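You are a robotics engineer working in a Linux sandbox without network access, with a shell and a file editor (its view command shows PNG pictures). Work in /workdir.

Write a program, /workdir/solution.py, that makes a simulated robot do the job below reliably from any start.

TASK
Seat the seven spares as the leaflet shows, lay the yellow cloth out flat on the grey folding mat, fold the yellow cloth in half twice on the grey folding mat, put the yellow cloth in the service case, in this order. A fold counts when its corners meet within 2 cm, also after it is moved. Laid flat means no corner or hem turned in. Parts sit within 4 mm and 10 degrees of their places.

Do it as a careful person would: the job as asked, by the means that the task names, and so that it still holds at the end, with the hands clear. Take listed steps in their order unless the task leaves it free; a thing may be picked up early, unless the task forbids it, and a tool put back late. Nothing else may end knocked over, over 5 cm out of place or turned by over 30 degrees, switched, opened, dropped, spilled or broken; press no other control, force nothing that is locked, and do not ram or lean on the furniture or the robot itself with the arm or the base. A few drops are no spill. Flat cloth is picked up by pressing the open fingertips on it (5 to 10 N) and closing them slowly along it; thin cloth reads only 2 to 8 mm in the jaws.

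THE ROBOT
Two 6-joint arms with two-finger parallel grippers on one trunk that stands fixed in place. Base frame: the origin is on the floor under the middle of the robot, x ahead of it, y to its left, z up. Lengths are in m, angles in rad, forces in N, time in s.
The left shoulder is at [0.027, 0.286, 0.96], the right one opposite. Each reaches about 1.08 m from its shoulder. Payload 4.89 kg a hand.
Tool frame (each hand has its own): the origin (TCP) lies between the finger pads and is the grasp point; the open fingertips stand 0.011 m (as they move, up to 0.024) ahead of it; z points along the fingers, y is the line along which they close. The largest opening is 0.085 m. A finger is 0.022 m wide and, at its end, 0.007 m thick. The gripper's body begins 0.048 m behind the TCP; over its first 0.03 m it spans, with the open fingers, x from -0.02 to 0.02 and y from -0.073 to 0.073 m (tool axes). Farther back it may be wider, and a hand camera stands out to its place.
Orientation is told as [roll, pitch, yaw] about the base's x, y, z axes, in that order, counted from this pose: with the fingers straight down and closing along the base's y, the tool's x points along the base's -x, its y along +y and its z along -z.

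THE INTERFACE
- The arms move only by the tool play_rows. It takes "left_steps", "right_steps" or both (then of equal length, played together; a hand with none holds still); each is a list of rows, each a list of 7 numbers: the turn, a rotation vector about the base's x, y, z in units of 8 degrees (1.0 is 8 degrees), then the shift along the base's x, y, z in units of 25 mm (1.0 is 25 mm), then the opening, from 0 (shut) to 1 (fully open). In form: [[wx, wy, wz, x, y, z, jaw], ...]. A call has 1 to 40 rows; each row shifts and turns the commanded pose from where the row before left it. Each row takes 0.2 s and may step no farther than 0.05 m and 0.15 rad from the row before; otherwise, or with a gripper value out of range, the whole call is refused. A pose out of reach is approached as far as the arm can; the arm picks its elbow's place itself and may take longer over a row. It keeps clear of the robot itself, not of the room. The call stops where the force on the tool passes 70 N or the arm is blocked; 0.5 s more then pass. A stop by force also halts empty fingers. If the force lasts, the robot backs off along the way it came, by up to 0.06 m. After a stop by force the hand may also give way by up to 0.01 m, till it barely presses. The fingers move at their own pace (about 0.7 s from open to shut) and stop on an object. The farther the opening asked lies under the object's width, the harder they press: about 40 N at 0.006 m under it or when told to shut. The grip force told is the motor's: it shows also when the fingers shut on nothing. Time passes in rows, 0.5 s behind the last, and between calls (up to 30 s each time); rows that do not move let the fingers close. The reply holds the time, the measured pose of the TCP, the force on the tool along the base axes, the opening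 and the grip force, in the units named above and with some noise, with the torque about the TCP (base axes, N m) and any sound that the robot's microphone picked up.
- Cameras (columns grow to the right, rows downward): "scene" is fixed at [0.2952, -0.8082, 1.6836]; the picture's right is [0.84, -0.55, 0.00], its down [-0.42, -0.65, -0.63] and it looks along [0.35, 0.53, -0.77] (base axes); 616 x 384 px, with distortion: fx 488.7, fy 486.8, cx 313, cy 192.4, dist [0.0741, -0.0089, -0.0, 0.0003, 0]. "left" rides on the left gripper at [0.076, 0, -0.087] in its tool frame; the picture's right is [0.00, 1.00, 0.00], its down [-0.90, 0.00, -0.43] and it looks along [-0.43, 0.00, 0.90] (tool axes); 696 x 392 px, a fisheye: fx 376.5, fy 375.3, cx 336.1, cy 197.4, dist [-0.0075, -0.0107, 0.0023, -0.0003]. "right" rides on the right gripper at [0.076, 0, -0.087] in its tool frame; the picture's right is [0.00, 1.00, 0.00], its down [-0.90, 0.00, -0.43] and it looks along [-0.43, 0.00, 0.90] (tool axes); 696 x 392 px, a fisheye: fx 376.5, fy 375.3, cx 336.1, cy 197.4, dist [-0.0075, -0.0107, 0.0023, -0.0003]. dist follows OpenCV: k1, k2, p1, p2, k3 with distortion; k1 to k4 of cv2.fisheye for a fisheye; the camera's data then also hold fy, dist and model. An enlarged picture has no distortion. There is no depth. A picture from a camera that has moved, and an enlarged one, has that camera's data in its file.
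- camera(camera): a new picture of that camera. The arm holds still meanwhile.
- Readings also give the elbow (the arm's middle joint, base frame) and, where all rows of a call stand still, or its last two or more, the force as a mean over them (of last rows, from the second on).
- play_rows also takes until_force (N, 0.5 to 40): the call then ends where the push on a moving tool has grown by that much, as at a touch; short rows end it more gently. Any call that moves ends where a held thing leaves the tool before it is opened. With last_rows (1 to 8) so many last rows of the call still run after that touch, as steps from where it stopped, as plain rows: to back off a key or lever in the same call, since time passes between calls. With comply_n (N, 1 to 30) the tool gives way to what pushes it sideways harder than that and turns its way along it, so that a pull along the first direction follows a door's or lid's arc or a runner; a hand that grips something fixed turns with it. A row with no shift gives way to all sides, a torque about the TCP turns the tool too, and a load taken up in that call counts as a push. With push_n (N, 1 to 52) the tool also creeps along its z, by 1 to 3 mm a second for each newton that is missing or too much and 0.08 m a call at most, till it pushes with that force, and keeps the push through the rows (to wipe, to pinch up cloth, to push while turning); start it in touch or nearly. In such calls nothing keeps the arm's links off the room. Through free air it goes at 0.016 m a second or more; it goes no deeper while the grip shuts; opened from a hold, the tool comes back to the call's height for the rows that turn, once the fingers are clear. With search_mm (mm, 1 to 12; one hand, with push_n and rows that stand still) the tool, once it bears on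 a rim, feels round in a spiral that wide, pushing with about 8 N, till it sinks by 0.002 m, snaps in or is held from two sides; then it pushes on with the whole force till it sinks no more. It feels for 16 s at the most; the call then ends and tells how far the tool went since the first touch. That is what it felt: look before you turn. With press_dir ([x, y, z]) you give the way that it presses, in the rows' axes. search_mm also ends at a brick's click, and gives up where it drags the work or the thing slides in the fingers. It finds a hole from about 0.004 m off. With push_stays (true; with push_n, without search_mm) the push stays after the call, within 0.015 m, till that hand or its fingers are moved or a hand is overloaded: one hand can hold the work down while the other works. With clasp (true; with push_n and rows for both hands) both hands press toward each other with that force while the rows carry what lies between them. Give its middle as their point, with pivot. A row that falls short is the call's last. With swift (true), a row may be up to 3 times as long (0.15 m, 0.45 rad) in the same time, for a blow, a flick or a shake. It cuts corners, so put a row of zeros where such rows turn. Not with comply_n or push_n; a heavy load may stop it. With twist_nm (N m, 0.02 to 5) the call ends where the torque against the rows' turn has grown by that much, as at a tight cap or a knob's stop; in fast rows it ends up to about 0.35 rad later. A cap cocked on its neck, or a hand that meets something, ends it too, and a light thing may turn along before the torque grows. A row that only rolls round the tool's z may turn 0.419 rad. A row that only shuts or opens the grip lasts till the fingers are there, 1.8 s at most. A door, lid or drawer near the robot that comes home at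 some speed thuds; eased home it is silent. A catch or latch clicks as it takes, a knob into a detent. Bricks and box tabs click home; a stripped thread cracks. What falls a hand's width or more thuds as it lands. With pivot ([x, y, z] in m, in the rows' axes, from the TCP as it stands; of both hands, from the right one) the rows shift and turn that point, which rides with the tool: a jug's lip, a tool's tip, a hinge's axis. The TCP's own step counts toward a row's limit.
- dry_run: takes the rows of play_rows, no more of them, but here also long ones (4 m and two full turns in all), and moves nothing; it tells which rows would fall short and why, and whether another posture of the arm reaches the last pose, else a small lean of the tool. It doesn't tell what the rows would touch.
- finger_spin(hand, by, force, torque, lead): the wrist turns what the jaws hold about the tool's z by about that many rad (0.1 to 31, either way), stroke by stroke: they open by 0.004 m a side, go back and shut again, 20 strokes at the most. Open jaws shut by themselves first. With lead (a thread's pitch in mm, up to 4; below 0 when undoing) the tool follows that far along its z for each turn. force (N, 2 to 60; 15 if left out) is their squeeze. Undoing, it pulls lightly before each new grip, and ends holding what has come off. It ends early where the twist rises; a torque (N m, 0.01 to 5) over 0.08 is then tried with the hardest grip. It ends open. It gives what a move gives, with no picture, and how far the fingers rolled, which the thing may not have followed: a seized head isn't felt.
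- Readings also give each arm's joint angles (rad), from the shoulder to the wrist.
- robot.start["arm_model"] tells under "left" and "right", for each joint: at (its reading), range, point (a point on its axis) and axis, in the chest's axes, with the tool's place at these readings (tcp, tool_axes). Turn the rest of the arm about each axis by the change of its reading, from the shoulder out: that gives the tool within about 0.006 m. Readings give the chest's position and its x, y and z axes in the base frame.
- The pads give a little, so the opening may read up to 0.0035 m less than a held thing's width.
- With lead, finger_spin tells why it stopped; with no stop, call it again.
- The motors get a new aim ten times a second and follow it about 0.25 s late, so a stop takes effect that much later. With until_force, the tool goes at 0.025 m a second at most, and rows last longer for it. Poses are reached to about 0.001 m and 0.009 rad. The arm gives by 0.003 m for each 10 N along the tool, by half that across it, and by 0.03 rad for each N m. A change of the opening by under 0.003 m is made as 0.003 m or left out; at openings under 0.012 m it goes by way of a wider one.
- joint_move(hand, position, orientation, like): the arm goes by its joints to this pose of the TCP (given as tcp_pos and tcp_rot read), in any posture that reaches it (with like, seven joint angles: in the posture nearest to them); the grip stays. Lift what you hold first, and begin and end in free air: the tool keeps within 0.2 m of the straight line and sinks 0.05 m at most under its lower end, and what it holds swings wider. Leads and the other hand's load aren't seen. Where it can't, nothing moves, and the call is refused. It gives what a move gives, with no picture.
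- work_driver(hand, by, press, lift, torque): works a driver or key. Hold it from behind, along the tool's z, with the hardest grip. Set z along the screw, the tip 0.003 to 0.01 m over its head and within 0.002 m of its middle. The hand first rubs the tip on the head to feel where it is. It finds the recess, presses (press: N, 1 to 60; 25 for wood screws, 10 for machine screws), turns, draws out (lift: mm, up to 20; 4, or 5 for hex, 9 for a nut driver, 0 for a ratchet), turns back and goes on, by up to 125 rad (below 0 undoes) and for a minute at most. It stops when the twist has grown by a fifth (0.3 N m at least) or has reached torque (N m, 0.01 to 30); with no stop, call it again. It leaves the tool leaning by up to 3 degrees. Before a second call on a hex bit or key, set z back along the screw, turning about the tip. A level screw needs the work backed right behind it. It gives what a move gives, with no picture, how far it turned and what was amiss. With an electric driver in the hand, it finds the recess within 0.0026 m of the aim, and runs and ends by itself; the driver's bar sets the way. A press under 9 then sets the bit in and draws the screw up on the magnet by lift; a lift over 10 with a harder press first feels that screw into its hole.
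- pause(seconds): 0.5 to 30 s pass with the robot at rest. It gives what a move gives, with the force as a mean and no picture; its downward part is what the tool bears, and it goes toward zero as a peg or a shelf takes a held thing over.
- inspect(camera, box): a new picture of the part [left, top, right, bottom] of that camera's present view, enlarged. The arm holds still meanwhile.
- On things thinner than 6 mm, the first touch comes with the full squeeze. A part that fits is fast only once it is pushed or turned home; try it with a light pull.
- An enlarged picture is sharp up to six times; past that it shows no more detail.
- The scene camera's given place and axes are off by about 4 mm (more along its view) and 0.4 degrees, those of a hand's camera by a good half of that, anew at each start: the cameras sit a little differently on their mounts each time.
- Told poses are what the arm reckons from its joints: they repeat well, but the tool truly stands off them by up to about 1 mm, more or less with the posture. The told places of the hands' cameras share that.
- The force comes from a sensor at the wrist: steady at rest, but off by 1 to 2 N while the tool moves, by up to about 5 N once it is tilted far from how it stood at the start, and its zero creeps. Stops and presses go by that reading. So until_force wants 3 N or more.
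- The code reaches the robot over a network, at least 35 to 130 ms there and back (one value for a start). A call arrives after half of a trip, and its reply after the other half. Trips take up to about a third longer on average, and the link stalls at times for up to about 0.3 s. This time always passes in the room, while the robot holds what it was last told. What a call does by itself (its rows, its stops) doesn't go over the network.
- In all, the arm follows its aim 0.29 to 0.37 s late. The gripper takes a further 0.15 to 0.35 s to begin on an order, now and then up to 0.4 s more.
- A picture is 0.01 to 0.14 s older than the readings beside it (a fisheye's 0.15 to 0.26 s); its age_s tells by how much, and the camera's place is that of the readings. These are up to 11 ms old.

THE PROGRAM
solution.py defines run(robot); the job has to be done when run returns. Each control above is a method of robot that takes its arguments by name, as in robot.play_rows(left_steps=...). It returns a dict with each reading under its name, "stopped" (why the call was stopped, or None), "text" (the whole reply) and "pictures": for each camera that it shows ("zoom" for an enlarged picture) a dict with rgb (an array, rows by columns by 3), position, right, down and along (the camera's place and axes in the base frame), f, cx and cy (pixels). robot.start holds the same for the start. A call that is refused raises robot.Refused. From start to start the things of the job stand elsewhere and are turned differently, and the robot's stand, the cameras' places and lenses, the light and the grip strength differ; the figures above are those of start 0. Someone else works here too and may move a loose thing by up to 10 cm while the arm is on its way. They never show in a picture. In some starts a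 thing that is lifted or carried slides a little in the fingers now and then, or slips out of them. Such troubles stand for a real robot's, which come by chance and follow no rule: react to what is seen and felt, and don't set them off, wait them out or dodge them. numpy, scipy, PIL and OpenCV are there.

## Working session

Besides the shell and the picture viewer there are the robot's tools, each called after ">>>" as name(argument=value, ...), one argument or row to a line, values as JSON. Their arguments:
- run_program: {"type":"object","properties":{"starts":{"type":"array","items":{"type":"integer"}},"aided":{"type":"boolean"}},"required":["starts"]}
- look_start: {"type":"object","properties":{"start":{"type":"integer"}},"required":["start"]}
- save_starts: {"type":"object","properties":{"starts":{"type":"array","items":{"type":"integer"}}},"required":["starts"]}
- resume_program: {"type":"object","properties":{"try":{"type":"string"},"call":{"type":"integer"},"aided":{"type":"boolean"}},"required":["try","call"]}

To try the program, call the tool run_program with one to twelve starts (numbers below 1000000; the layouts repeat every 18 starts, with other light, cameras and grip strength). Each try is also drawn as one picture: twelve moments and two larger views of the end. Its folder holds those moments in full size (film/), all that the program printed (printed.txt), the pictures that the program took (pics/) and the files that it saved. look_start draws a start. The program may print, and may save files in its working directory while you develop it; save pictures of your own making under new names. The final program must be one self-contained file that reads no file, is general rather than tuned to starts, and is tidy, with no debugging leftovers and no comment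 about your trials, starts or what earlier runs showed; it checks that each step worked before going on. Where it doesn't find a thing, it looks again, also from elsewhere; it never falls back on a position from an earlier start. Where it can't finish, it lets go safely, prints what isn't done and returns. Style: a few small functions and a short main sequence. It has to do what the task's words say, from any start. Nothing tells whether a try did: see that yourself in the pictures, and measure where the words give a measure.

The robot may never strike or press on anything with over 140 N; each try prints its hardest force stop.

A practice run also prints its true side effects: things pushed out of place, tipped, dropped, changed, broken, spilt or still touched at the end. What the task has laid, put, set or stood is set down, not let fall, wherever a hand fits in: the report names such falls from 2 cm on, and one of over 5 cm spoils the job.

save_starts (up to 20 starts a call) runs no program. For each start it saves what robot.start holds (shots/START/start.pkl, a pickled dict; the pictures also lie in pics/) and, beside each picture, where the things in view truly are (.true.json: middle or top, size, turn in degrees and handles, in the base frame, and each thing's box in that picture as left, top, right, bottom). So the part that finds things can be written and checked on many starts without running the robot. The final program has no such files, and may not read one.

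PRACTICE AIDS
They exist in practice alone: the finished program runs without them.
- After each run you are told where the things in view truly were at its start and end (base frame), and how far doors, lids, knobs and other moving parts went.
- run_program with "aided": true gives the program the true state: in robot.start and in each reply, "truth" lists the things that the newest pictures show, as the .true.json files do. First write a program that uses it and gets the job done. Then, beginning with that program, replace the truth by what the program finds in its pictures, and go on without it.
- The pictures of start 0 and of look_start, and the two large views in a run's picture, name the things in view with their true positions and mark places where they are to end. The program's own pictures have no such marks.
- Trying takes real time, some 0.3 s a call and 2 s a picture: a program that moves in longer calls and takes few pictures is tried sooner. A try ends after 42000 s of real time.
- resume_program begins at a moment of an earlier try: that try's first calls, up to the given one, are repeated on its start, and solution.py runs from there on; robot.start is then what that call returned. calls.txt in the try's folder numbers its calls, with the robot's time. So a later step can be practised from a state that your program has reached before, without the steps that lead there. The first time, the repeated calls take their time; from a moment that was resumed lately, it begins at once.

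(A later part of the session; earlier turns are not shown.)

```bash
cd /workdir && cat src/a_base.py src/d_see.py
```

```text
"""Pack the service case: seat the seven spares, then flatten the cloth, fold it twice and stow it."""
from collections import namedtuple
from itertools import chain, permutations
from types import SimpleNamespace

import cv2
import numpy as np
from scipy.ndimage import gaussian_filter1d, maximum_filter1d
from scipy.optimize import least_squares
from scipy.spatial.transform import Rotation
import pickle, time  #D
T0 = time.time()  #D
np.set_printoptions(precision=4, suppress=True, linewidth=200)  #D
def log(*a):  #D
    with open('log.txt', 'a') as f: print(*a, file=f)  #D

HANDS = ('left', 'right')
ARM_ROOT = {'left': np.array([0.06, 0.42, 0.96]), 'right': np.array([0.06, -0.42, 0.96])}
OPEN = 0.085
TABLE = 0.74


class Unfinished(Exception):
    """A step of the job could not be done."""


# ---------------------------------------------------------------- geometry

def wrap(angle, period=360):
    return (angle + period / 2) % period - period / 2


def heading(v):
    return np.degrees(np.arctan2(v[1], v[0]))


def along(degrees):
    return np.array([np.cos(np.radians(degrees)), np.sin(np.radians(degrees))])


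def norm(v):
    return np.linalg.norm(v, axis=-1)


def unit(v):
    return np.asarray(v, float) / (norm(v)[..., None] + 1e-12)


def turned(points, degrees):
    c, s = along(degrees)
    return np.asarray(points, float) @ np.array([[c, s], [-s, c]])


def placed(points, pose):
    """Points given in the frame of a thing at pose (x, y, turn), in the base frame."""
    return pose[:2] + turned(points, pose[2])


def local(points, pose):
    """The reverse of placed."""
    return turned(np.asarray(points)[..., :2] - pose[:2], -pose[2])


def axes(yaw, pitch=0, roll=0):
    """Tool axes; pitch swings the fingers forward and roll to the left, as seen at that yaw."""
    return Rotation.from_euler('yxz', [-pitch, roll, yaw], degrees=True).as_matrix() @ np.diag([-1, 1, -1])


def tip_ahead(opening):
    return np.interp(opening, [0, 0.02, 0.04, 0.06, OPEN], [0.0245, 0.024, 0.022, 0.0185, 0.011])


def reaches(hand, point, yaw, pitch=0, roll=0):
    """Whether the upper arm and forearm can span the way to the wrist in this pose."""
    fingers = axes(yaw, pitch, roll)[:, 2]
    wrist = point - 0.2421 * fingers - ARM_ROOT[hand]
    offset = np.degrees(np.arcsin(min(1, 0.134 / norm(wrist[:2]))))
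    ahead = np.r_[along(heading(wrist) + (offset if hand == 'left' else -offset)), 0]
    link = unit(np.cross(fingers, [-ahead[1], ahead[0], 0]))
    span = wrist - 0.1 * link * np.sign(link @ ahead)
    return np.hypot(span @ ahead, span[2]) < 0.797


def lean(hand, point, yaw, level=False):
    """The least (pitch, roll) that brings a point within reach; level keeps both fingertips equally high."""
    way = along(heading(point - ARM_ROOT[hand]) - yaw)
    if level:
        way = np.array([np.sign(way[0]), 0])
    return way * next((tilt for tilt in range(50) if reaches(hand, point, yaw, *way * tilt)), 50)


# ---------------------------------------------------------------- the robot

class Arms:
    """Moves and looks. A goal holds any of: p (place), by (shift), yaw, tilt (pitch, roll), w (opening)."""

    def __init__(self, robot):
        self.robot, self.reading = robot, robot.start
        if 'left_tcp_pos' not in self.reading: self.reading = robot.pause(seconds=0.5)  #D
        self.jaw = {hand: OPEN for hand in HANDS}
        self.jaw = {h: min(OPEN, self.width(h)) if self.width(h) > 0.012 else 0. for h in HANDS}  #D
        self.lens = {hand: robot.camera(camera=hand)['pictures'][hand] for hand in HANDS}
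        self.mount = {hand: np.zeros(6) for hand in HANDS}
        self.n = 2; self.truth = None  #D

    def pos(self, hand):
        return np.array(self.reading[hand + '_tcp_pos'])

    def angles(self, hand):
        pitch, roll, yaw = Rotation.from_euler('xyz', self.reading[hand + '_tcp_rot']).as_euler('yxz', degrees=True)
        middle = -35 if hand == 'left' else 35
        return np.array([middle + wrap(yaw - middle), -pitch, roll])

    def width(self, hand):
        return self.reading[hand + '_width']

    def say(s, tag, *hs):  #D
        for h in hs: log('%3d %4.0fs(%4.0f) %-8s %-5s p=%s a=%s w=%.4f F=%s g=%.0f T=%s' % (s.n, s.reading['clock'], time.time() - T0, tag, h, s.pos(h), s.angles(h).round(), s.width(h), np.array(s.reading[h + '_ft_force']), s.reading[h + '_finger_force'], np.array(s.reading[h + '_wrist_torque'])))  #D
    def thing(s, name):  #D
        return [t for t in s.truth or [] if name in t['name']]  #D
    def rows(self, legs, step):
        """Rows for the legs, each a dict of goals by hand, and where they end."""
        now = {hand: np.r_[self.pos(hand), self.angles(hand), self.jaw[hand]]
               for hand in HANDS if any(hand in leg for leg in legs)}
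        rows = {hand: [] for hand in now}
        for leg in legs:
            then = {}
            for hand, old in now.items():
                goal = leg.get(hand, {})
                point = goal.get('p', old[:3]) + np.array(goal.get('by', (0, 0, 0)))
                yaw = goal.get('yaw', old[3])
                tilt = goal.get('tilt', lean(hand, point, yaw) if 'p' in goal else old[4:6])
                then[hand] = np.r_[point, yaw, tilt, goal.get('w', old[6])]
            count = leg.get('n') or int(max(max(norm((then[h] - now[h])[:3]) / leg.get('step', step),
                                                norm((then[h] - now[h])[3:6]) / 7.5) for h in now)) + 1
            for hand in now:
                path = np.linspace(now[hand], then[hand], count + 1)
                for a, b in zip(path, path[1:]):
                    turn = Rotation.from_matrix(axes(*b[3:6]) @ axes(*a[3:6]).T).as_rotvec(degrees=True)
                    opening = b[6] if 'n' in leg else then[hand][6]
                    rows[hand].append(np.r_[turn / 8, (b - a)[:3] / 0.025, np.clip(opening / OPEN, 0, 1)].tolist())
            now = then
        return rows, now

    def move(self, *legs, step=0.045, **options):
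        """Play the legs; tells whether every hand got to its goal."""
        rows, end = self.rows(legs, step)
        for first in range(0, len(next(iter(rows.values()))), 40):
            steps = {hand + '_steps': rows[hand][first:first + 40] for hand in rows}
            self.reading = self.robot.play_rows(**steps, **options)
            self.n += 1  #D
            if self.reading['stopped']:
                if 'as much as was asked' not in self.reading['stopped']: log('  STOPPED', self.n, self.reading['stopped'])  #D
                break
        self.jaw.update({hand: end[hand][6] for hand in end})
        for h in end:  #D
            if norm(end[h][:3] - self.pos(h)) > 0.008 and not options: log('  SHORT', self.n, h, end[h], self.pos(h), self.angles(h), [l for l in self.reading['text'].split('\n') if not l.startswith(('left_', 'right_', 'chest', 'clock'))])  #D
        if 'sound' in self.reading['text'] or 'hear' in self.reading['text']: log('  SOUND', self.n, [l for l in self.reading['text'].split('\n') if 'sound' in l or 'hear' in l])  #D
        return not self.reading['stopped'] and all(norm(end[hand][:3] - self.pos(hand)) < 0.006 for hand in end)

    def can(self, *legs):
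        """Whether the arms could play the legs."""
        rows, _ = self.rows(legs, 0.2)
        self.n += 1  #D
        return 'fall short' not in self.robot.dry_run(**{hand + '_steps': rows[hand] for hand in rows})['text']

    def go(self, hand, *goals, **options):
        return self.move(*[{hand: goal} for goal in goals], **options)

    def park(self, hand):
        """Lift a hand and draw it back to its own side."""
        here = self.pos(hand)
        self.go(hand, dict(p=[*here[:2], max(here[2], TABLE + 0.2)]),
                dict(p=[0.38, 0.58 if hand == 'left' else -0.58, TABLE + 0.42], yaw=0))

    def look(self, hand, at=None, radius=None):
        """A still picture from a hand: its whole view, or enlarged round a point."""
        self.reading = self.robot.pause(seconds=0.5)
        if at is None:
            reply = self.robot.camera(camera=hand)
            self.n += 2; self.truth = reply.get('truth')  #D
            return trued(reply['pictures'][hand], self.mount[hand])
        frame = axes(*self.angles(hand))
        right, down, ahead = np.array([[0, 1, 0], [-0.9, 0, -0.43], [-0.43, 0, 0.9]]) @ frame.T
        view = dict(self.lens[hand], position=self.pos(hand) + frame @ [0.076, 0, -0.087],
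                    right=right, down=down, along=ahead)
        rim = project(view, [np.add(at, [*radius * along(a), 0]) for a in range(0, 360, 30)])
        low = np.clip(rim.min(0), 0, [636, 332])
        high = np.clip(rim.max(0), low + 60, [696, 392])
        reply = self.robot.inspect(camera=hand, box=[int(v) for v in (*low, *high)])
        self.n += 2; self.truth = reply.get('truth')  #D
        return trued(reply['pictures']['zoom'], self.mount[hand])

    def view(self, hand, at, radius, height, yaw=0, pitch=0, back=0.03):
        """Bring a hand as nearly over a point as it reaches, height above the table, and look at the point."""
        point = np.r_[at[:2] - along(yaw) * (back + height * np.tan(np.radians(pitch))), TABLE + height]
        while not reaches(hand, point, yaw, *lean(hand, point, yaw).clip(-10, 10) + [pitch, 0]):
            point[:2] -= 0.005 * unit(point[:2] - ARM_ROOT[hand][:2])
        tilt = (pitch, 0) if reaches(hand, point, yaw, pitch) else lean(hand, point, yaw).clip(-10, 10) + [pitch, 0]
        here = self.pos(hand)
        rise = [dict(p=[*here[:2], min(point[2], TABLE + 0.16)])] if here[2] < min(point[2], TABLE + 0.14) - 0.005 else []
        self.go(hand, *rise, dict(p=point, yaw=yaw, tilt=tilt))
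        return self.look(hand, at, radius)


# ---------------------------------------------------------------- seeing the cloth

CLOTH, CLOTH_TOP = 0.273, MAT_TOP + 0.002
SIDE = {'left': 1, 'right': -1}
Tip = namedtuple('Tip', 'at out flaw index', defaults=(0, 0))
Cloth = namedtuple('Cloth', 'outline area tips pic')


def cross(a, b):
    return a[..., 0] * b[..., 1] - a[..., 1] * b[..., 0]


def fit_line(points):
    """A point on the best line, its direction from the first point to the last, and the largest miss."""
    middle = points.mean(0)
    way = np.linalg.svd(points - middle, full_matrices=False)[2][0]
    return middle, way * np.sign(way @ (points[-1] - points[0])), abs(cross(points - middle, way)).max()


def meet(a, b):
    return a[0] + a[1] * cross(b[0] - a[0], b[1]) / (cross(a[1], b[1]) + 1e-9)


def tips_of(outline):
    """The outline's sharp turns; the flaw tells how unlike a true corner each one looks."""
    before, after = outline - np.roll(outline, 12, 0), np.roll(outline, -12, 0) - outline
    turn = np.arctan2(cross(before, after), (before * after).sum(1))
    tips = []
    for i in np.flatnonzero((turn > 0.6) & (turn == maximum_filter1d(turn, 25, mode='wrap'))):
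        a, b = (fit_line(outline.take(i + way * np.arange(4, 24), 0, mode='wrap')) for way in (-1, 1))
        angle = np.degrees(np.arccos(np.clip(a[1] @ b[1], -1, 1)))
        flaw = max(0, (angle - 98) / 10, (75 - angle) / 40) + norm(meet(a, b) - outline[i]) / 0.004 + max(a[2], b[2]) / 0.003
        tips.append(Tip(outline[i], -unit(a[1] + b[1]), min(flaw, 9), i))
    return tips


def trace(pic, mid, half, scene, px=0.0006):
    """The largest yellow patch near mid, with its outline anticlockwise in 1 mm steps; None if there is none."""
    places = grid(mid, half, px)
    mask = (paint(blur(sample(pic, places, CLOTH_TOP), 1), 'yellow') > 0.5) & ~off_limits(places, scene)
    _, patches = cv2.connectedComponents(cv2.morphologyEx(np.uint8(mask), cv2.MORPH_CLOSE, np.ones((5, 5))))
    sizes = np.bincount(patches[mask], minlength=1)
    if sizes.max() * px ** 2 < 0.005:
        return None
    border = cv2.findContours(np.uint8(patches == sizes.argmax()), cv2.RETR_EXTERNAL, cv2.CHAIN_APPROX_NONE)[0][0][:, 0]
    points = gaussian_filter1d(places[border[:, 1], border[:, 0]], 1, axis=0, mode='wrap')
    area = cross(points, np.roll(points, -1, 0)).sum() / 2
    points = points[::int(np.sign(area))]
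    way = np.r_[0, norm(np.diff(points, axis=0)).cumsum()]
    outline = np.c_[tuple(np.interp(np.arange(0, way[-1], 0.001), way, part) for part in points.T)]
    return Cloth(outline, abs(area) / CLOTH ** 2, tips_of(outline), pic)


def stand_by(arms, hand, scene):
    """Take an empty hand out of the other's way."""
    here, spot = arms.pos(hand), np.r_[np.maximum(scene.mat[:2] + [-0.15, SIDE[hand] * 0.38], [0.42, -1]), TABLE + 0.26]
    if norm(here - spot) > 0.02:
        arms.go(hand, dict(p=[*here[:2], max(here[2], TABLE + 0.2)]), dict(p=spot, yaw=0))


def see_cloth(arms, scene, at, hand='left', radius=0.24):
    """The cloth from above, the view centred on it; None if it is not near at."""
    for _ in range(3):
        arms.jaw[hand] = OPEN
        cloth = trace(arms.view(hand, np.r_[at[:2], CLOTH_TOP], radius, 0.16 + radius, back=0.33 * radius), at, radius + 0.04, scene)
        if cloth is None:
            return None
        middle = (cloth.outline.min(0) + cloth.outline.max(0)) / 2
        pixels = project(cloth.pic, np.c_[cloth.outline, np.full(len(cloth.outline), CLOTH_TOP)])
        if pixels.min() > 8 and (pixels < np.subtract(cloth.pic['rgb'].shape[1::-1], 8)).all() and norm(middle - at[:2]) < 0.09:
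            break
        at = middle
    draw(arms, cloth, middle, hand)  #D
    return cloth


def find_cloth(arms, scene, at):
    """The cloth near at or anywhere else on the table."""
    places = [at, *placed([[0, 0.28], [0, 0], [0.15, 0.3], [0, -0.3], [0, -0.6], [0, 0.55]], scene.mat)]
    for place in places:
        hand = 'left' if place[1] > scene.mat[1] - 0.2 else 'right'
        stand_by(arms, HANDS[hand == 'left'], scene)
        cloth = see_cloth(arms, scene, place, hand)
        if cloth:
            return cloth
    raise Unfinished('the cloth was not found')


def corners_of(cloth):
    """Where the cloth's four sides would meet: near right, far right, far left, near left."""
    centre, _, turn = cv2.minAreaRect(np.float32(cloth.outline))
    sides = []
    for way in wrap(turn, 90) + np.array([180, -90, 0, 90]):
        out, across = local(cloth.outline, np.r_[centre, way]).T
        on_side = np.flatnonzero((out > 0) & (abs(across) < 0.7 * abs(across).max()))
        sides.append(fit_line(cloth.outline[on_side]))
    return np.array([meet(a, b) for a, b in zip(sides, sides[1:] + sides[:1])])


def hem_at(a, b, part):
    """A place on the side from corner a to the next corner b."""
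    return Tip(a + part * (b - a), turned(unit(b - a), -90))


def seams(cloth, px=0.0006):
    """Places inside the outline where an edge that lies on top shows as a line."""
    places = grid(cloth.outline.mean(0), 0.18, px)
    inside = cv2.fillPoly(np.zeros(places.shape[:2], np.uint8), [np.int32((cloth.outline - places[0, 0])[:, ::-1] / px)], 1)
    depth = cv2.distanceTransform(inside, cv2.DIST_L2, 3) * px
    shade, core = np.log(np.nan_to_num(sample(cloth.pic, places, CLOTH_TOP)[..., :2].mean(-1)) + 10), np.float32(depth > 0.003)
    shade, lines = core * (shade - blur(core * shade, 8) / (blur(core, 8) + 1e-6)), 0
    for turn in range(0, 180, 15):
        u, v = np.moveaxis(turned(np.dstack(np.mgrid[-20:21, -20:21]), turn), -1, 0)
        bell = np.exp(-(u / 10) ** 2 - (v / 1.7) ** 2)
        step, ridge = v * bell, (v ** 2 - np.average(v ** 2, weights=bell)) * bell
        lines = np.maximum(lines, np.hypot(*[cv2.filter2D(shade, -1, kernel / abs(kernel).sum()) for kernel in (step, ridge)]))
    return places[(depth > 0.006) & (lines > 3.5 * np.median(lines[depth > 0.006]))]


def flaws(cloth, limit, marks=()):
    """The corners and hems that are turned in, by the outline and marks inside it; each flaw tells how far in it reaches."""
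    corners, points = corners_of(cloth), np.vstack([cloth.outline, *marks])
    outs = turned(unit(np.roll(corners, -1, 0) - corners), -90)
    depths = ((corners - points[:, None]) * outs).sum(-1)
    size = depths.min(1) * (1 + (np.arange(len(points)) < len(cloth.outline))) * (depths.min(1) < 0.06)
    found = []
    while size.max() > limit:
        k = size.argmax()
        sides = depths[k] < depths[k].min() + 0.025
        found.append(Tip(points[k] + depths[k, sides] @ outs[sides], unit(outs[sides].sum(0)), size[k] * np.sqrt(sides.sum())))
        size[norm(points - points[k]) < 0.05] = 0
    log('   flaws', [(t.at.round(3).tolist(), round(heading(t.out)), round(t.flaw * 1000)) for t in found], 'sides', sides_of(corners).round(4), 'diag', norm(corners[:2] - corners[2:]).round(3))  #D
    return found


def sides_of(corners):
    return norm(corners - np.roll(corners, -1, 0))


def corner_tips(arms, scene, cloth):
    """The tips of the cloth's corners; each one's flaw is its height, from the parallax to a second view."""
    middle = cloth.outline.mean(0)
    other = trace(arms.view('left', np.r_[middle, CLOTH_TOP], 0.24, 0.36, -90, back=0.1), middle, 0.28, scene)
    tips = []
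    if other: pickle.dump((cloth.pic, other.pic, arms.thing('yellow cloth')), open('st_%03d.pkl' % arms.n, 'wb'))  #D
    for out in unit(corners_of(cloth) - middle) if other else []:
        seen = np.array([view.outline[view.outline @ out > (view.outline @ out).max() - 0.0012].mean(0) for view in (cloth, other)])
        eyes = np.array([view.pic['position'] for view in (cloth, other)])
        slopes = (seen - eyes[:, :2]) / (eyes[:, 2:] - CLOTH_TOP)
        height = (seen[0] - seen[1]) @ unit(slopes[0] - slopes[1]) / norm(slopes[0] - slopes[1])
        tips.append(Tip(seen[0] - height * slopes[0], out, height))
    for C in [np.array(t['own_corners']) for t in arms.thing('yellow cloth')]: log('   heights', [(round(t.flaw * 1000), round((C[norm(C[:, :2] - t.at).argmin(), 2] - 0.743) * 1000), round(norm(C[:, :2] - t.at).min() * 1000)) for t in tips])  #D
    return tips


def edge_near(arms, hand, tip, lowest=False):
    """The edge of the cloth's top layer at a tip, or of whichever stands out farthest, from close by; None if there is none."""
    pic, pose = arms.look(hand, np.r_[tip.at, CLOTH_TOP], 0.04), np.r_[tip.at, heading(tip.out)]
    steps = np.dstack(np.mgrid[-0.03:0.02:0.0004, -0.013:0.013:0.0004])
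    image = np.nan_to_num(blur(sample(pic, placed(steps, pose), CLOTH_TOP), 1))
    yellow = paint(image, 'yellow') > 0.5
    yellow &= lowest | (image[..., 0] > 0.45 * np.percentile(yellow * image[..., 0], 97))
    covered = yellow.sum(1) > 3
    ends = [end for end in np.flatnonzero(covered[:-1] & ~covered[1:]) if covered[max(0, end - 9):end].sum() == 9]
    log('   edge', hand, (steps[ends, 0, 0] * 1000).round(1))  #D
    if not ends:
        return None
    last = slice(ends[0] - 9, ends[0])
    edge = (steps[ends[-1], 0, 0], 0) if lowest else (steps[ends[0], 0, 0], steps[last][yellow[last]][:, 1].mean())
    return tip._replace(at=placed(edge, pose))


def draw(arms, cloth, mid, tag):  #D
    im = np.nan_to_num(sample(cloth.pic, grid(mid, 0.21, 0.0006), CLOTH_TOP)).astype(np.uint8)[..., ::-1].copy()  #D
    cr = lambda p: tuple(int(v) for v in ((np.asarray(p)[:2] - mid[:2]) / 0.0006 + 350)[::-1])  #D
    for t in cloth.tips: cv2.circle(im, cr(t.at), 9, (255, 0, 0), 2); cv2.putText(im, '%.1f' % t.flaw, cr(t.at + 0.02 * t.out - [-0.005, 0.015]), 0, 1, (255, 255, 255), 3)  #D
    tr = (arms.thing('yellow cloth') or [None])[0]  #D
    for c in tr['own_corners'] if tr else []: cv2.circle(im, cr(c), 7, (0, 0, 255), -1); cv2.putText(im, '%d' % round((c[2] - 0.743) * 1000), cr(np.add(c, [0.008, 0.005, 0])), 0, 0.9, (0, 0, 255), 2)  #D
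    cv2.imwrite('sv_%03d_%s.jpg' % (arms.n, tag), im); pickle.dump((cloth.pic, tr, mid), open('sv_%03d_%s.pkl' % (arms.n, tag), 'wb'))  #D
    log('   cloth', arms.n, tag, 'area %.2f' % cloth.area, tr and tr['lies_open'], tr and tr['own_corners'])  #D
```

```bash
cd /workdir && cat src/e_flat.py
```

```text
# ---------------------------------------------------------------- handling the cloth

BITE = 0.037
CAP = [1e9]  #D


def cloth_place(scene):
    """Where the flat cloth's middle is to be: on the mat, a little toward where both arms reach best."""
    far_off = not reaches('left', np.r_[scene.mat[:2] + [0.1, 0], TABLE + 0.06], 0)
    return scene.mat[:2] + ([-0.024, 0.02] if far_off else [np.clip(0.3 * (0.6 - scene.mat[0]), -0.012, 0.012), 0])


def far_yaws(scene):
    """The hands' yaws at the far hem. Where the right one must lean, its camera is turned away from the case."""
    return dict(left=-90, right=90 if reaches('right', np.r_[cloth_place(scene) + [0.12, -0.085], TABLE + 0.05], 90, 6) else -90)


def finger_goal(hand, inside, z, opening, slant, tip, yaw, pitch=0):
    """The goal with the outer fingertip inside a tip of the cloth, the lower one z over the mat and the hand slanted outward.
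    The slant gives way to the trunk and to the arm's reach."""
    side = np.sign(along(yaw + 90) @ tip.out)
    out = side * along(yaw + 90)
    if (slant * out)[0] < -5:
        slant = np.clip(slant, *np.array([-1, 1]) * np.interp(tip.at[0] - inside * out[0], [0.37, 0.47], [18, 45]))
    toward = np.sign(along(yaw) @ (tip.at - ARM_ROOT[hand][:2]))
    slants = np.linspace(slant, np.clip(slant, -10, 10), 20)
    for pitch, slant in [(pitch, less) for less in slants] + [(pitch + toward * more, slants[-1]) for more in range(51)]:
        frame = axes(yaw, pitch, -side * slant)
        middle = tip.at - out * (inside + opening / 2 * np.cos(np.radians(slant)))
        rise = z + (opening / 2 + 0.007) * abs(frame[2, 1]) + 0.008 * abs(frame[2, 0])
        point = np.r_[middle, MAT_TOP + rise] - frame[:, 2] * tip_ahead(opening)
        if reaches(hand, point + [0, 0, 0.025], yaw, pitch, -side * slant):
            break
    return dict(p=point, yaw=yaw, tilt=(pitch, -side * slant), w=opening)


def fingers(grips, inside, z, opening=0, slant=0, **leg):
    """A leg of finger goals for grips, which give each hand its tip, its yaw and perhaps a pitch."""
    return {**{hand: finger_goal(hand, inside, z, opening, slant, *grip) for hand, grip in grips.items()}, **leg}


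def each(hands, n=None, **goal):
    return {**dict.fromkeys(hands, goal), 'n': n} if n else dict.fromkeys(hands, goal)


def has_cloth(arms, *hands):
    return all(arms.jaw[hand] == 0 and arms.width(hand) > 0.0009 for hand in hands)


def hand_yaw(hand, tip, usual, scene):
    """The yaw that closes the fingers most nearly across a tip, near the usual one, and what it costs in awkwardness."""
    points = obstacles(scene)

    def cost(yaw):
        pitch = abs(lean(hand, np.r_[tip.at, MAT_TOP + 0.05], yaw, level=True)[0])
        room = clearance(tip.at - 0.015 * tip.out, yaw, 0.042, MAT_TOP, scene)
        camera = norm(points - [*tip.at - 0.076 * along(yaw), TABLE + 0.11 - 0.0015 * pitch]).min()
        return (abs(wrap(yaw - 90 - heading(tip.out), 180)) / 30 + max(0, abs(yaw - usual) - 75) / 30 + max(0, pitch - 20) / 5
                + 9 * (room < 0.003 or camera < 0.035 or tip.at[0] < scene.brink + 0.015))

    yaws = -35 * SIDE[hand] + wrap(heading(tip.out) + np.arange(0, 360, 15) + 35 * SIDE[hand])
    return min((cost(yaw), yaw) for yaw in yaws if abs(yaw + 35 * SIDE[hand]) < 145)[::-1]


def hover(arms, goals):
    """Bring hands from wherever they are to 5 cm over their goals; tells whether they got there."""
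    far = {hand: norm((arms.pos(hand) - goal['p'])[:2]) > 0.06 for hand, goal in goals.items()}
    rise = {hand: dict(by=[0, 0, max(0, TABLE + 0.06 + 0.1 * far[hand] - arms.pos(hand)[2])]) for hand in goals}
    high = [{hand: dict(goals[hand], by=[0, 0, 0.14]) for hand in goals if far[hand]}] * any(far.values())
    return arms.move(rise, *high, {hand: dict(goal, by=[0, 0, 0.05]) for hand, goal in goals.items()})


def close_along(arms, hands, *legs):
    """Press the fingertips on the cloth and shut them along it by way of the legs; shut them anew on a pleat that gave way."""
    arms.move(each(hands, 4), *legs, each(hands, w=0), push_n=7)
    if arms.reading['stopped']:
        arms.move(each(hands, w=0), push_n=7)
    for _ in range(3):
        loose = [hand for hand in hands if arms.width(hand) > 0.004 and arms.reading[hand + '_finger_force'] < 12]
        arms.say('tighten', *loose)  #D
        if loose:
            arms.move({hand: dict(w=arms.width(hand) + 0.003) for hand in loose}, each(loose, w=0), each(loose, 2), push_n=7)


def pinch(arms, grips, bite=BITE, thick=0.0012):
    """Pinch the cloth at its edge: one finger presses on it while the other, down on the mat, ploughs the edge up against that one."""
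    def jaws(opening, z=0.003, **leg):
        slant = min(17, np.degrees(thick / (opening + 0.007)))
        return fingers(empty, bite - opening, z, opening, slant, **leg)

    wide = bite + 0.002 + thick
    for _ in range(3):
        empty = {hand: grip for hand, grip in grips.items() if not has_cloth(arms, hand)}
        if not hover(arms, jaws(wide)):
            return False
        empty = {hand: (edge_near(arms, hand, tip), yaw) for hand, (tip, yaw) in empty.items()}
        if any(tip is None for tip, _ in empty.values()):
            return False
        arms.move(jaws(wide, 0.03))
        arms.move(jaws(wide, 0.009, step=0.005), jaws(wide, step=0.0021), until_force=8)
        if any(arms.pos(hand)[2] > goal['p'][2] + 0.012 for hand, goal in jaws(wide).items()):
            log('   LANDED HIGH')  #D
            arms.move(each(empty, 2, by=[0, 0, 0.04]))
            return False
        if SNAP > 1:  #D
            arms.say('above', *empty); arms.move(each(empty, 6), push_n=7); arms.say('pressed', *empty)  #D
            for o in np.linspace(wide, 0.015, 4)[1:]: arms.move(jaws(o, n=2, z=0), each(empty, 3), push_n=7); arms.say('closing', *empty); snap(arms, 'right', arms.pos('right') - [0, 0, 0.02], 0.05, 'closing'); truth_gaps(arms)  #D
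            close_along(arms, empty); arms.move(each(empty, 2, by=[0, 0, 0.01])); return True  #D
        close_along(arms, empty, *[jaws(opening, n=2) for opening in np.linspace(wide, 0.015, 4)[1:]])
        arms.say('shut', *empty)  #D
        arms.move(each(empty, 2, by=[0, 0, 0.02 if thick < 0.002 else 0.01]))
        arms.say('pinch', *empty)  #D
        if has_cloth(arms, *grips):
            return True
    return False


def gather(arms, grips):
    """Pinch up a ridge of cloth across each tip; tells whether all hands hold one.
    The fingertips come down toward the hems, to sweep a curled one outward."""
    def at(back, z, **leg):
        moved = {hand: (tip._replace(at=tip.at + back * unit(middle - tip.at)), *rest) for hand, (tip, *rest) in empty.items()}
        return fingers(moved, -0.021, z, 0.042, **leg)

    middle = np.mean([tip.at for tip, *_ in grips.values()], 0)
    for _ in range(3):
        empty = {hand: grip for hand, grip in grips.items() if not has_cloth(arms, hand)}
        if not hover(arms, at(0, 0.004)):
            return False
        arms.move(at(0.015, 0.022, step=0.015), at(0.015, 0.012, n=2), at(0.003, 0.005, n=4), at(0, 0.004, n=1), until_force=15)
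        close_along(arms, empty, each(empty, 7, w=0.014))
        arms.move(each(empty, 3, by=[0, 0, 0.02]))
        arms.say('gathered', *empty)  #D
        if has_cloth(arms, *grips):
            return True
    return False


def release(arms):
    """Lower whatever holds the cloth to the table, open it and lift it clear."""
    for hand in HANDS:
        if arms.jaw[hand] == 0:
            if has_cloth(arms, hand) and arms.pos(hand)[2] > TABLE + 0.05:
                arms.go(hand, dict(p=[*arms.pos(hand)[:2], TABLE + 0.04]), step=0.005, until_force=4)
            arms.go(hand, dict(w=0.04), dict(by=[0, 0, 0.06]))


def visit(arms, scene, tips):
    """For each tip that can be got at, a grip of the nearer hand, with the other one out of its way."""
    for tip in sorted(tips, key=lambda tip: (tip.at[1] > scene.mat[1] - 0.05, heading(tip.out))):
        hand = 'left' if tip.at[1] > scene.mat[1] - 0.05 else 'right'
        yaw, cost = hand_yaw(hand, tip._replace(at=tip.at + 0.01 * tip.out), arms.angles(hand)[0], scene)
        log('   visit', hand, tip.at, round(heading(tip.out)), round(tip.flaw * 1000), round(yaw), round(cost, 1))  #D
        if cost < 6:
            stand_by(arms, HANDS[hand == 'left'], scene)
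            yield {hand: (tip, yaw)}, tip.flaw


def iron(arms, grip, depth):
    """Pin the cloth with one finger, skim outward with the other and press it down on what is turned up."""
    def spread(opening, z=0.002, skim=0.004, **leg):
        return fingers(grip, pin - opening, z, opening, -np.degrees(skim / (opening + 0.007)), **leg)

    pin = np.clip(depth + 0.04, 0.06, 0.09)
    if hover(arms, spread(0.016)):
        arms.move(spread(0.016, 0.015, step=0.02), spread(0.016, n=3))
        strokes = [spread(opening, n=3) for opening in np.linspace(0.016, pin - 0.012, 5)[1:]]
        arms.move(each(grip, 3), *strokes, each(grip, 2), spread(pin - 0.012, skim=0, n=4), each(grip, 3), push_n=6)
        arms.move(each(grip, 3, by=[0, 0, 0.05]))


def uncurl(arms, grip, height, pile=0):
    """Bend a raised corner the other way: press its tip down and push it back a little, so that the cloth behind it arches.
    The inner finger stands higher by the pile of further layers under it."""
    def at(more, z, opening=0.026, **leg):
        return fingers(grip, inside + more, z + pile / 2, opening, np.degrees(pile / (opening + 0.007)), **leg)

    inside, push = 0.004 - 0.6 * height, np.clip(height, 0.007, 0.012)
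    if hover(arms, at(0.02, 0)):
        arms.move(at(0.02, 0.02, n=2), at(0.016, 0.012, n=2), at(0.002, 0.005, n=4), at(0, 0.004, n=1))
        arms.move(each(grip, 4), at(push, 0.003, 0.026 - push, n=4), each(grip, 4), push_n=6)
        arms.move(each(grip, 3, by=[0, 0, 0.05]))


# ---------------------------------------------------------------- laying the cloth flat

def trail(arms, scene, hand):
    """Let the cloth hang from one hand and draw it out along the mat; tells whether it is still held."""
    def at(y, z):
        return dict(p=[scene.mat[0] - 0.03, scene.mat[1] + y, z], yaw=0)

    here = arms.pos(hand)
    arms.go(hand, dict(p=[*(here[:2] + at(-0.12, 0)['p'][:2]) / 2, TABLE + 0.36]), at(-0.17, TABLE + 0.43), step=0.04)
    if has_cloth(arms, hand):
        arms.go(hand, at(-0.05, TABLE + 0.36), at(0.22, TABLE + 0.08), at(0.28, TABLE + 0.035), step=0.035)
    arms.say('trailed', hand)  #D
    return has_cloth(arms, hand)


def lay(arms, scene, by_corners):
    """Spread the cloth between both hands, let it hang before the table, draw it over the edge onto the mat and let go."""
    start, span = (arms.pos('left') + arms.pos('right'))[:2] / 2, (arms.pos('left') - arms.pos('right'))[:2]
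    yaws = dict(left=-90, right=90) if by_corners else far_yaws(scene)
    width, turn = norm(span), wrap(heading(span) - 90)
    edge, (x, y) = scene.brink, cloth_place(scene)

    def both(x, z, y=y, skew=0):
        return {hand: dict(p=[*[x, y] + side * along(90 + skew) * width / 2, TABLE + z], yaw=yaws[hand]) for hand, side in SIDE.items()}

    legs = []
    for part in 0.25, 0.5, 0.75, 1:
        at = start + part * ([edge + 0.1, y] - start)
        legs.append(both(at[0], min(0.34, 0.06 + 0.4 * part), at[1], (1 - part) * turn))
        for hand in HANDS:
            legs[-1][hand]['yaw'] += (1 - part) * (arms.angles(hand)[0] - yaws[hand])
    arms.move(*legs, step=0.04)
    log('   span before %.3f' % width)  #D
    width = max(width, 0.3) if by_corners else width + 0.015
    arms.move(both(edge + 0.1, 0.34), step=0.005, until_force=3)
    arms.say('taut', *HANDS)  #D
    width = arms.pos('left')[1] - arms.pos('right')[1] - 0.005
    log('   span %.3f' % width)  #D
    if has_cloth(arms, *HANDS):
        arms.move(both(edge - 0.04, 0.33), both(edge - 0.04, 0.14))
        arms.move(both(edge + 0.05, 0.08 if by_corners else 0.1), step=0.04)
    if by_corners:
        end, short = x + CLOTH / 2 - np.clip((CLOTH - width) / 2, 0.012, 0.035), both(x + 0.035, 0.05)
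        yaws = dict(left=-45, right=45)
        arms.move(dict(short, step=0.035), both(end, 0.04), step=0.02)
    else:
        hems = {hand: (Tip(np.array([x + CLOTH / 2, y + side * width / 2]), along(0)), yaws[hand]) for hand, side in SIDE.items()}
        arms.move(fingers(hems, 0.1, 0.08, step=0.03), fingers(hems, BITE, 0.05, step=0.015))
        arms.move(each(HANDS, w=OPEN), each(HANDS, 3), each(HANDS, 3, by=[0.02, 0, 0.02]))
    arms.say('laid', *HANDS)  #D


def overhang(scene):
    """How far a hem is to stand out over the table's edge; less where the trunk leaves no room to slant the hands."""
    return P.hang if scene.brink > 0.35 else P.hang17


def hem_grip(left, right):
    """Each hand's y and pitch on the near hem: the wrists keep apart, and away from the left shoulder."""
    splay, away = np.clip(200 * (0.2 - left + right), 0, 25), np.clip(150 * (left - 0.12), 0, 15)
    return dict(left=(left, splay - away), right=(right, splay + away))


def on_hem(grip, x, z, slant, opening=0, shift=0, **leg):
    """A leg with both hands closing along x and slanted toward the robot, the nearer fingertips at x and z over the table."""
    cos, sin = along(slant)
    for hand, (y, pitch) in grip.items():
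        yaw, roll = -90 * SIDE[hand], slant * SIDE[hand]
        tip = [x, y + shift, TABLE + z] + opening / 2 * np.array([cos, 0, sin]) - 0.011 * abs(along(pitch)[1]) * np.array([sin, 0, -cos])
        leg[hand] = dict(p=tip - tip_ahead(opening) * axes(yaw, pitch, roll)[:, 2], yaw=yaw, tilt=(pitch, roll), w=opening)
    return leg


def least_slant(grip, x, shift, wanted):
    """The slant nearest to the wanted one with which both hands reach x."""
    return next((slant for slant in range(wanted, 50) if all(reaches(hand, goal['p'], goal['yaw'], *goal['tilt'])
                                                             for hand, goal in on_hem(grip, x, 0.04, slant, 0, shift).items())), 50)


def take_faces(arms, scene, grip):
    """Scoop up the hem that overhangs the table's edge and grip it by its faces, which does not crease it.
    Gives the hands' slant, or None if they do not both hold it."""
    def at(x, z, opening=0.06, **leg):
        return on_hem(grip, scene.brink + x, max(z, 0.004 - opening * along(slant)[1] + 0.002 * (slant > 20)), slant, opening, **leg)

    hang = overhang(scene)
    hover(arms, on_hem(grip, scene.brink, 0.03, 0, 0.06))
    for slant in range(45, 0, -5):
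        if arms.can(at(-hang - 0.025, 0.03), at(-hang - 0.025, -0.024)):
            break
    arms.move(at(-hang - 0.025, 0.03), at(-hang - 0.025, -0.024), step=0.025)
    arms.move(at(-0.012, -0.024), step=0.012, until_force=8)
    arms.move(at(-0.01, -0.009, 0.035, n=4), each(HANDS, 2), at(0.014 - hang, 0.001, 0.014, n=5), at(0.017 - hang, 0.0065, 0.004, n=1),
              each(HANDS, w=0), each(HANDS, 2))
    arms.say('faces%d' % slant, *HANDS)  #D
    if SNAP: [snap(arms, h, np.r_[scene.brink, grip[h][0], 0.75], 0.05, 'faces') for h in HANDS]  #D
    if has_cloth(arms, *HANDS):
        return slant
    arms.move(at(-0.01, -0.009, 0.035, n=4), each(HANDS, 3), at(-hang - 0.025, -0.024), at(-hang - 0.025, 0.05), step=0.02)
    return None


def slide_out(arms, scene, hems, hang):
    """Press on the cloth just inside two places of its hem and push them out over the table's edge; gives them as then seen."""
    span, middle = hems['left'].at - hems['right'].at, (hems['left'].at + hems['right'].at) / 2
    goal = np.array([scene.brink - hang, np.clip(middle[1], scene.mat[1] - 0.01, scene.mat[1] + 0.03)])
    pitches = hem_grip(goal[1] + norm(span) / 2, goal[1] - norm(span) / 2)

    def grips(part):
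        pose = np.r_[middle + part * (goal - middle), (1 - part) * (heading(span) - 90)]
        return {hand: (Tip(placed([0, side * norm(span) / 2], pose), along(pose[2] + 180)), pose[2] - 90 * side, pitches[hand][1])
                for hand, side in SIDE.items()}

    if not hover(arms, fingers(grips(0), 0.025, 0.004, 0.016)):
        return None
    arms.move(fingers(grips(0), 0.025, 0.015, 0.016, step=0.02), fingers(grips(0), 0.025, 0.004, 0.016, n=3))
    arms.move(each(HANDS, 4), *[fingers(grips(part), 0.025, 0.004, 0.016, step=0.015) for part in (1 / 3, 2 / 3, 1)], each(HANDS, 2), push_n=5)
    arms.say('slid', *HANDS)  #D
    arms.move(each(HANDS, 3, by=[0, 0, 0.06]))
    seen = {hand: edge_near(arms, hand, tip, lowest=True) for hand, (tip, *_) in grips(1).items()}
    log('   overhang', [tip and round((scene.brink - tip.at[0]) * 1000) for tip in seen.values()], [[round((scene.brink - c[0]) * 1000), round((c[2] - 0.741) * 1000)] for t in arms.thing('yellow cloth') for c in t['own_corners'] if c[0] < scene.brink + 0.05])  #D
    return seen if all(seen.values()) else None


def turn_over(arms, scene, hems):
    """Take the near hem by its faces, let the cloth hang before the table and draw it onto the mat, other side up."""
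    edge, hang, (x, y) = scene.brink, overhang(scene), cloth_place(scene)
    for goal in hang + 0.002, hang, hang - 0.004, hang - 0.008:
        hems = slide_out(arms, scene, hems, goal)
        if not hems:
            return False
        grip = hem_grip(hems['left'].at[1], hems['right'].at[1])
        slant = all(-0.011 < edge - tip.at[0] - hang < 0.008 for tip in hems.values()) and take_faces(arms, scene, grip)
        if slant:
            break
    else:
        return False

    def at(x, z, slant=0, **leg):
        return on_hem(grip, x, z, slant, shift=shift, **leg)

    shift, end = y - (grip['left'][0] + grip['right'][0]) / 2, x + CLOTH / 2 - 0.012
    arms.move(on_hem(grip, edge + 0.03, 0.1, slant, step=0.02), at(edge + 0.08, 0.2, slant / 2), at(edge + 0.08, 0.3), step=0.035)
    arms.say('hung', *HANDS)  #D
    if has_cloth(arms, *HANDS):
        arms.move(at(edge - 0.04, 0.29), at(edge - 0.04, 0.12), at(edge + 0.05, 0.08), step=0.04)
    slant = least_slant(grip, end, shift, P.lay)
    arms.move(at(end - 0.06, 0.06, slant, step=0.03), at(end, 0.018, slant), step=0.015)
    arms.say('laid', *HANDS)  #D
    arms.move(each(HANDS, w=0.06), each(HANDS, 3), each(HANDS, 3, by=[0, 0, 0.04]))
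    return True


def near_hem(cloth):
    """A place for each hand on a straight hem that faces the robot; None if there is no such hem.
    It is close to a corner that lies open, and leaves one that is turned in free to fall out."""
    ends = []
    for a, b in permutations(cloth.tips, 2):
        span, hem = a.at - b.at, np.roll(cloth.outline, -a.index, 0)[:(b.index - a.index) % len(cloth.outline)]
        bow = abs(cross(hem - b.at, unit(span))).max()
        if 0.24 < norm(span) < 0.29 and abs(wrap(heading(span) - 90)) < 40 and bow < 0.018 and a.flaw + b.flaw < 5:
            ends.append((a.flaw + b.flaw + bow / 0.008, a.at, b.at))
    if cloth.area > 0.85:
        ends = [(0, *corners_of(cloth)[[3, 0]])]
    if not ends:
        return None
    _, left, right = min(ends, key=lambda end: end[0])
    inside = [P.corner if any(tip.flaw < 2 and norm(tip.at - end) < 0.012 for tip in cloth.tips) else 0.04 for end in (left, right)]
    return dict(left=hem_at(left, right, inside[0] / norm(left - right)), right=hem_at(left, right, 1 - inside[1] / norm(left - right)))


def hem_pair(hems, scene):
    """Grips to pinch the hem at these places, or None if the hands cannot get there."""
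    turn = heading(hems['left'].at - hems['right'].at) - 90
    fits = {hand: hand_yaw(hand, tip, far_yaws(scene)[hand] + turn, scene) for hand, tip in hems.items()}
    return {hand: (tip, fits[hand][0]) for hand, tip in hems.items()} if max(cost for _, cost in fits.values()) < 3 else None


def best_pair(cloth, scene, failed):
    """Grips at the two tips most like neighbouring corners, or None."""
    pairs = []
    for a, b in permutations(cloth.tips, 2):
        span = a.at - b.at
        if 0.18 < norm(span) < 0.3 and abs(wrap(heading(span) - 80)) < 90:
            beyond = cross(span, cloth.outline.mean(0) - b.at) < 0
            first, second = (a, b) if beyond else (b, a)
            hem = np.roll(cloth.outline, -first.index, 0)[:(second.index - first.index) % len(cloth.outline)]
            cost = a.flaw + b.flaw + max(0, abs(norm(span) - CLOTH) - 0.005) / 0.015 + abs(wrap(heading(span) - 90)) / 60
            cost += abs(cross(hem - b.at, unit(span))).max() / 0.015 + 4 * (tries_at(a.at, failed) + tries_at(b.at, failed))
            pairs.append((cost + (not beyond), len(pairs), dict(left=a, right=b), heading(span)))
    for cost, _, tips, way in sorted(pairs)[:4]:
        fits = {hand: hand_yaw(hand, tip, way - 180 * (hand == 'left'), scene) for hand, tip in tips.items()}
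        log('   pair %.1f' % cost, tips['left'].at, tips['right'].at, fits)  #D
        if max(cost for _, cost in fits.values()) < 3:
            return {hand: (tip, fits[hand][0]) for hand, tip in tips.items()}
    return None


def best_corner(cloth, scene, last, failed):
    """A grip for one hand at the likeliest corner, far from the last grip if there was one, or None."""
    grips = []
    for tip in cloth.tips:
        hand = 'left' if tip.at[1] > scene.mat[1] - 0.2 and norm(tip.at - ARM_ROOT['left'][:2]) < norm(tip.at - ARM_ROOT['right'][:2]) + 0.15 else 'right'
        yaw, cost = hand_yaw(hand, tip, 0, scene)
        if cost < 8:
            cost += tip.flaw - sum(norm(tip.at - place) for place in last) / 0.02 + 9 * tries_at(tip.at, failed)
            grips.append((cost, len(grips), {hand: (tip, yaw)}))
    log('   corner', grips and min(grips))  #D
    return min(grips)[2] if grips else None


def neighbour(arms, scene):
    """With the cloth trailing from a corner in the left hand, a grip for the right at the next corner or the hem near it, or None."""
    held = arms.pos('left')[:2]
    cloth = see_cloth(arms, scene, held - [0, 0.2], 'right')
    if cloth is None or norm(cloth.outline - held).max() < 0.3:
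        return None
    reach = norm(cloth.outline - held)
    axis, ring = unit(cloth.outline[reach.argmax()] - held), np.flatnonzero(abs(reach - 0.26) < 0.02)
    widest = ring[abs(cross(cloth.outline[ring] - held, axis)).argmax()]
    hem = hem_at(*cloth.outline.take([widest - 8, widest + 8], 0, mode='wrap'), 0.5)._replace(flaw=1.5)
    tip = min([hem] + [tip for tip in cloth.tips if 0.21 < norm(tip.at - held) < 0.28], key=lambda tip: tip.flaw)
    yaw, cost = hand_yaw('right', tip, heading(held - tip.at), scene)
    log('   neighbour', tip, yaw, cost)  #D
    return {'right': (tip, yaw)} if cost < 4 else None


def in_place(cloth, scene):
    """Whether the cloth lies about square on the mat and within its edges."""
    corners = local(corners_of(cloth), scene.mat)
    return abs(corners).max() < 0.176 and abs(wrap(heading(corners[1] - corners[0]))) < 10


def lies_flat(cloth, scene):
    return in_place(cloth, scene) and abs(sides_of(corners_of(cloth)) - CLOTH - 0.003).max() < 0.011 and not flaws(cloth, 0.018)


def smooth(arms, scene, cloth):
    """Iron out what is turned in on the open cloth and flatten its raised corners; gives the cloth as it then lies."""
    turned_in = flaws(cloth, 0.012, seams(cloth))
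    if 0 < len(turned_in) <= 8:
        for job in visit(arms, scene, turned_in):
            iron(arms, *job)
        cloth = find_cloth(arms, scene, cloth_place(scene))
    for _ in range(2):
        raised = [tip for tip in corner_tips(arms, scene, cloth) if tip.flaw > P.raised]
        if not raised:
            break
        for job in visit(arms, scene, raised):
            uncurl(arms, *job)
        cloth = find_cloth(arms, scene, cloth_place(scene))
    return cloth


def flatten(arms, scene, at):
    """Lay the cloth out flat on the mat: take it up by ever better corners until it is open, then smooth both its sides."""
    last, failed, areas, turns = [], [], [0], 0
    for _ in range(30):
        if arms.reading['clock'] > CAP[0]: break  #D
        cloth = find_cloth(arms, scene, at)
        at = cloth_place(scene)
        if turns and cloth.area > 0.92 and in_place(cloth, scene):
            cloth = smooth(arms, scene, cloth)
            log('SMOOTH', turns, arms.n, round(arms.reading['clock'])); truth_gaps(arms)  #D
            if turns >= P.turns and lies_flat(cloth, scene):
                return cloth
        gaining = cloth.area > 0.5 and (len(areas) < 3 or cloth.area > min(0.9 + 0.2 * (len(areas) > 7), max(areas[:-1]) + 0.04))
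        hems = gaining and len(failed) < 2 and near_hem(cloth)
        if hems and scene.brink > P.brink and not failed:
            if turn_over(arms, scene, hems):
                last, areas, turns = [], areas + [cloth.area], turns + 1
            else:
                failed.append(hems['left'].at)
            continue
        hem = hems and cloth.area > 0.85 and hem_pair(hems, scene)
        grips = hem or gaining and best_pair(cloth, scene, failed) or best_corner(cloth, scene, last, failed)
        if not grips:
            break
        if len(grips) == 1:
            stand_by(arms, HANDS['left' in grips], scene)
        if not pinch(arms, grips):
            failed += [tip.at for hand, (tip, _) in grips.items() if not has_cloth(arms, hand)]
            release(arms)
            stand_by(arms, 'left', scene)
            scene.case = find_case(arms, scene.filled, scene.case)
        elif len(grips) == 2:
            lay(arms, scene, not hem)
            last, failed, areas, turns = [], [], areas + [cloth.area], P.turns if hem else 0
        else:
            last, failed, areas, turns = [arms.pos(hand)[:2] for hand in grips if trail(arms, scene, hand)], [], [0], 0
            grips = has_cloth(arms, 'left') and neighbour(arms, scene)
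            if grips and pinch(arms, grips):
                lay(arms, scene, True)
                last = []
        release(arms)
    raise Unfinished('the cloth could not be laid flat')
```

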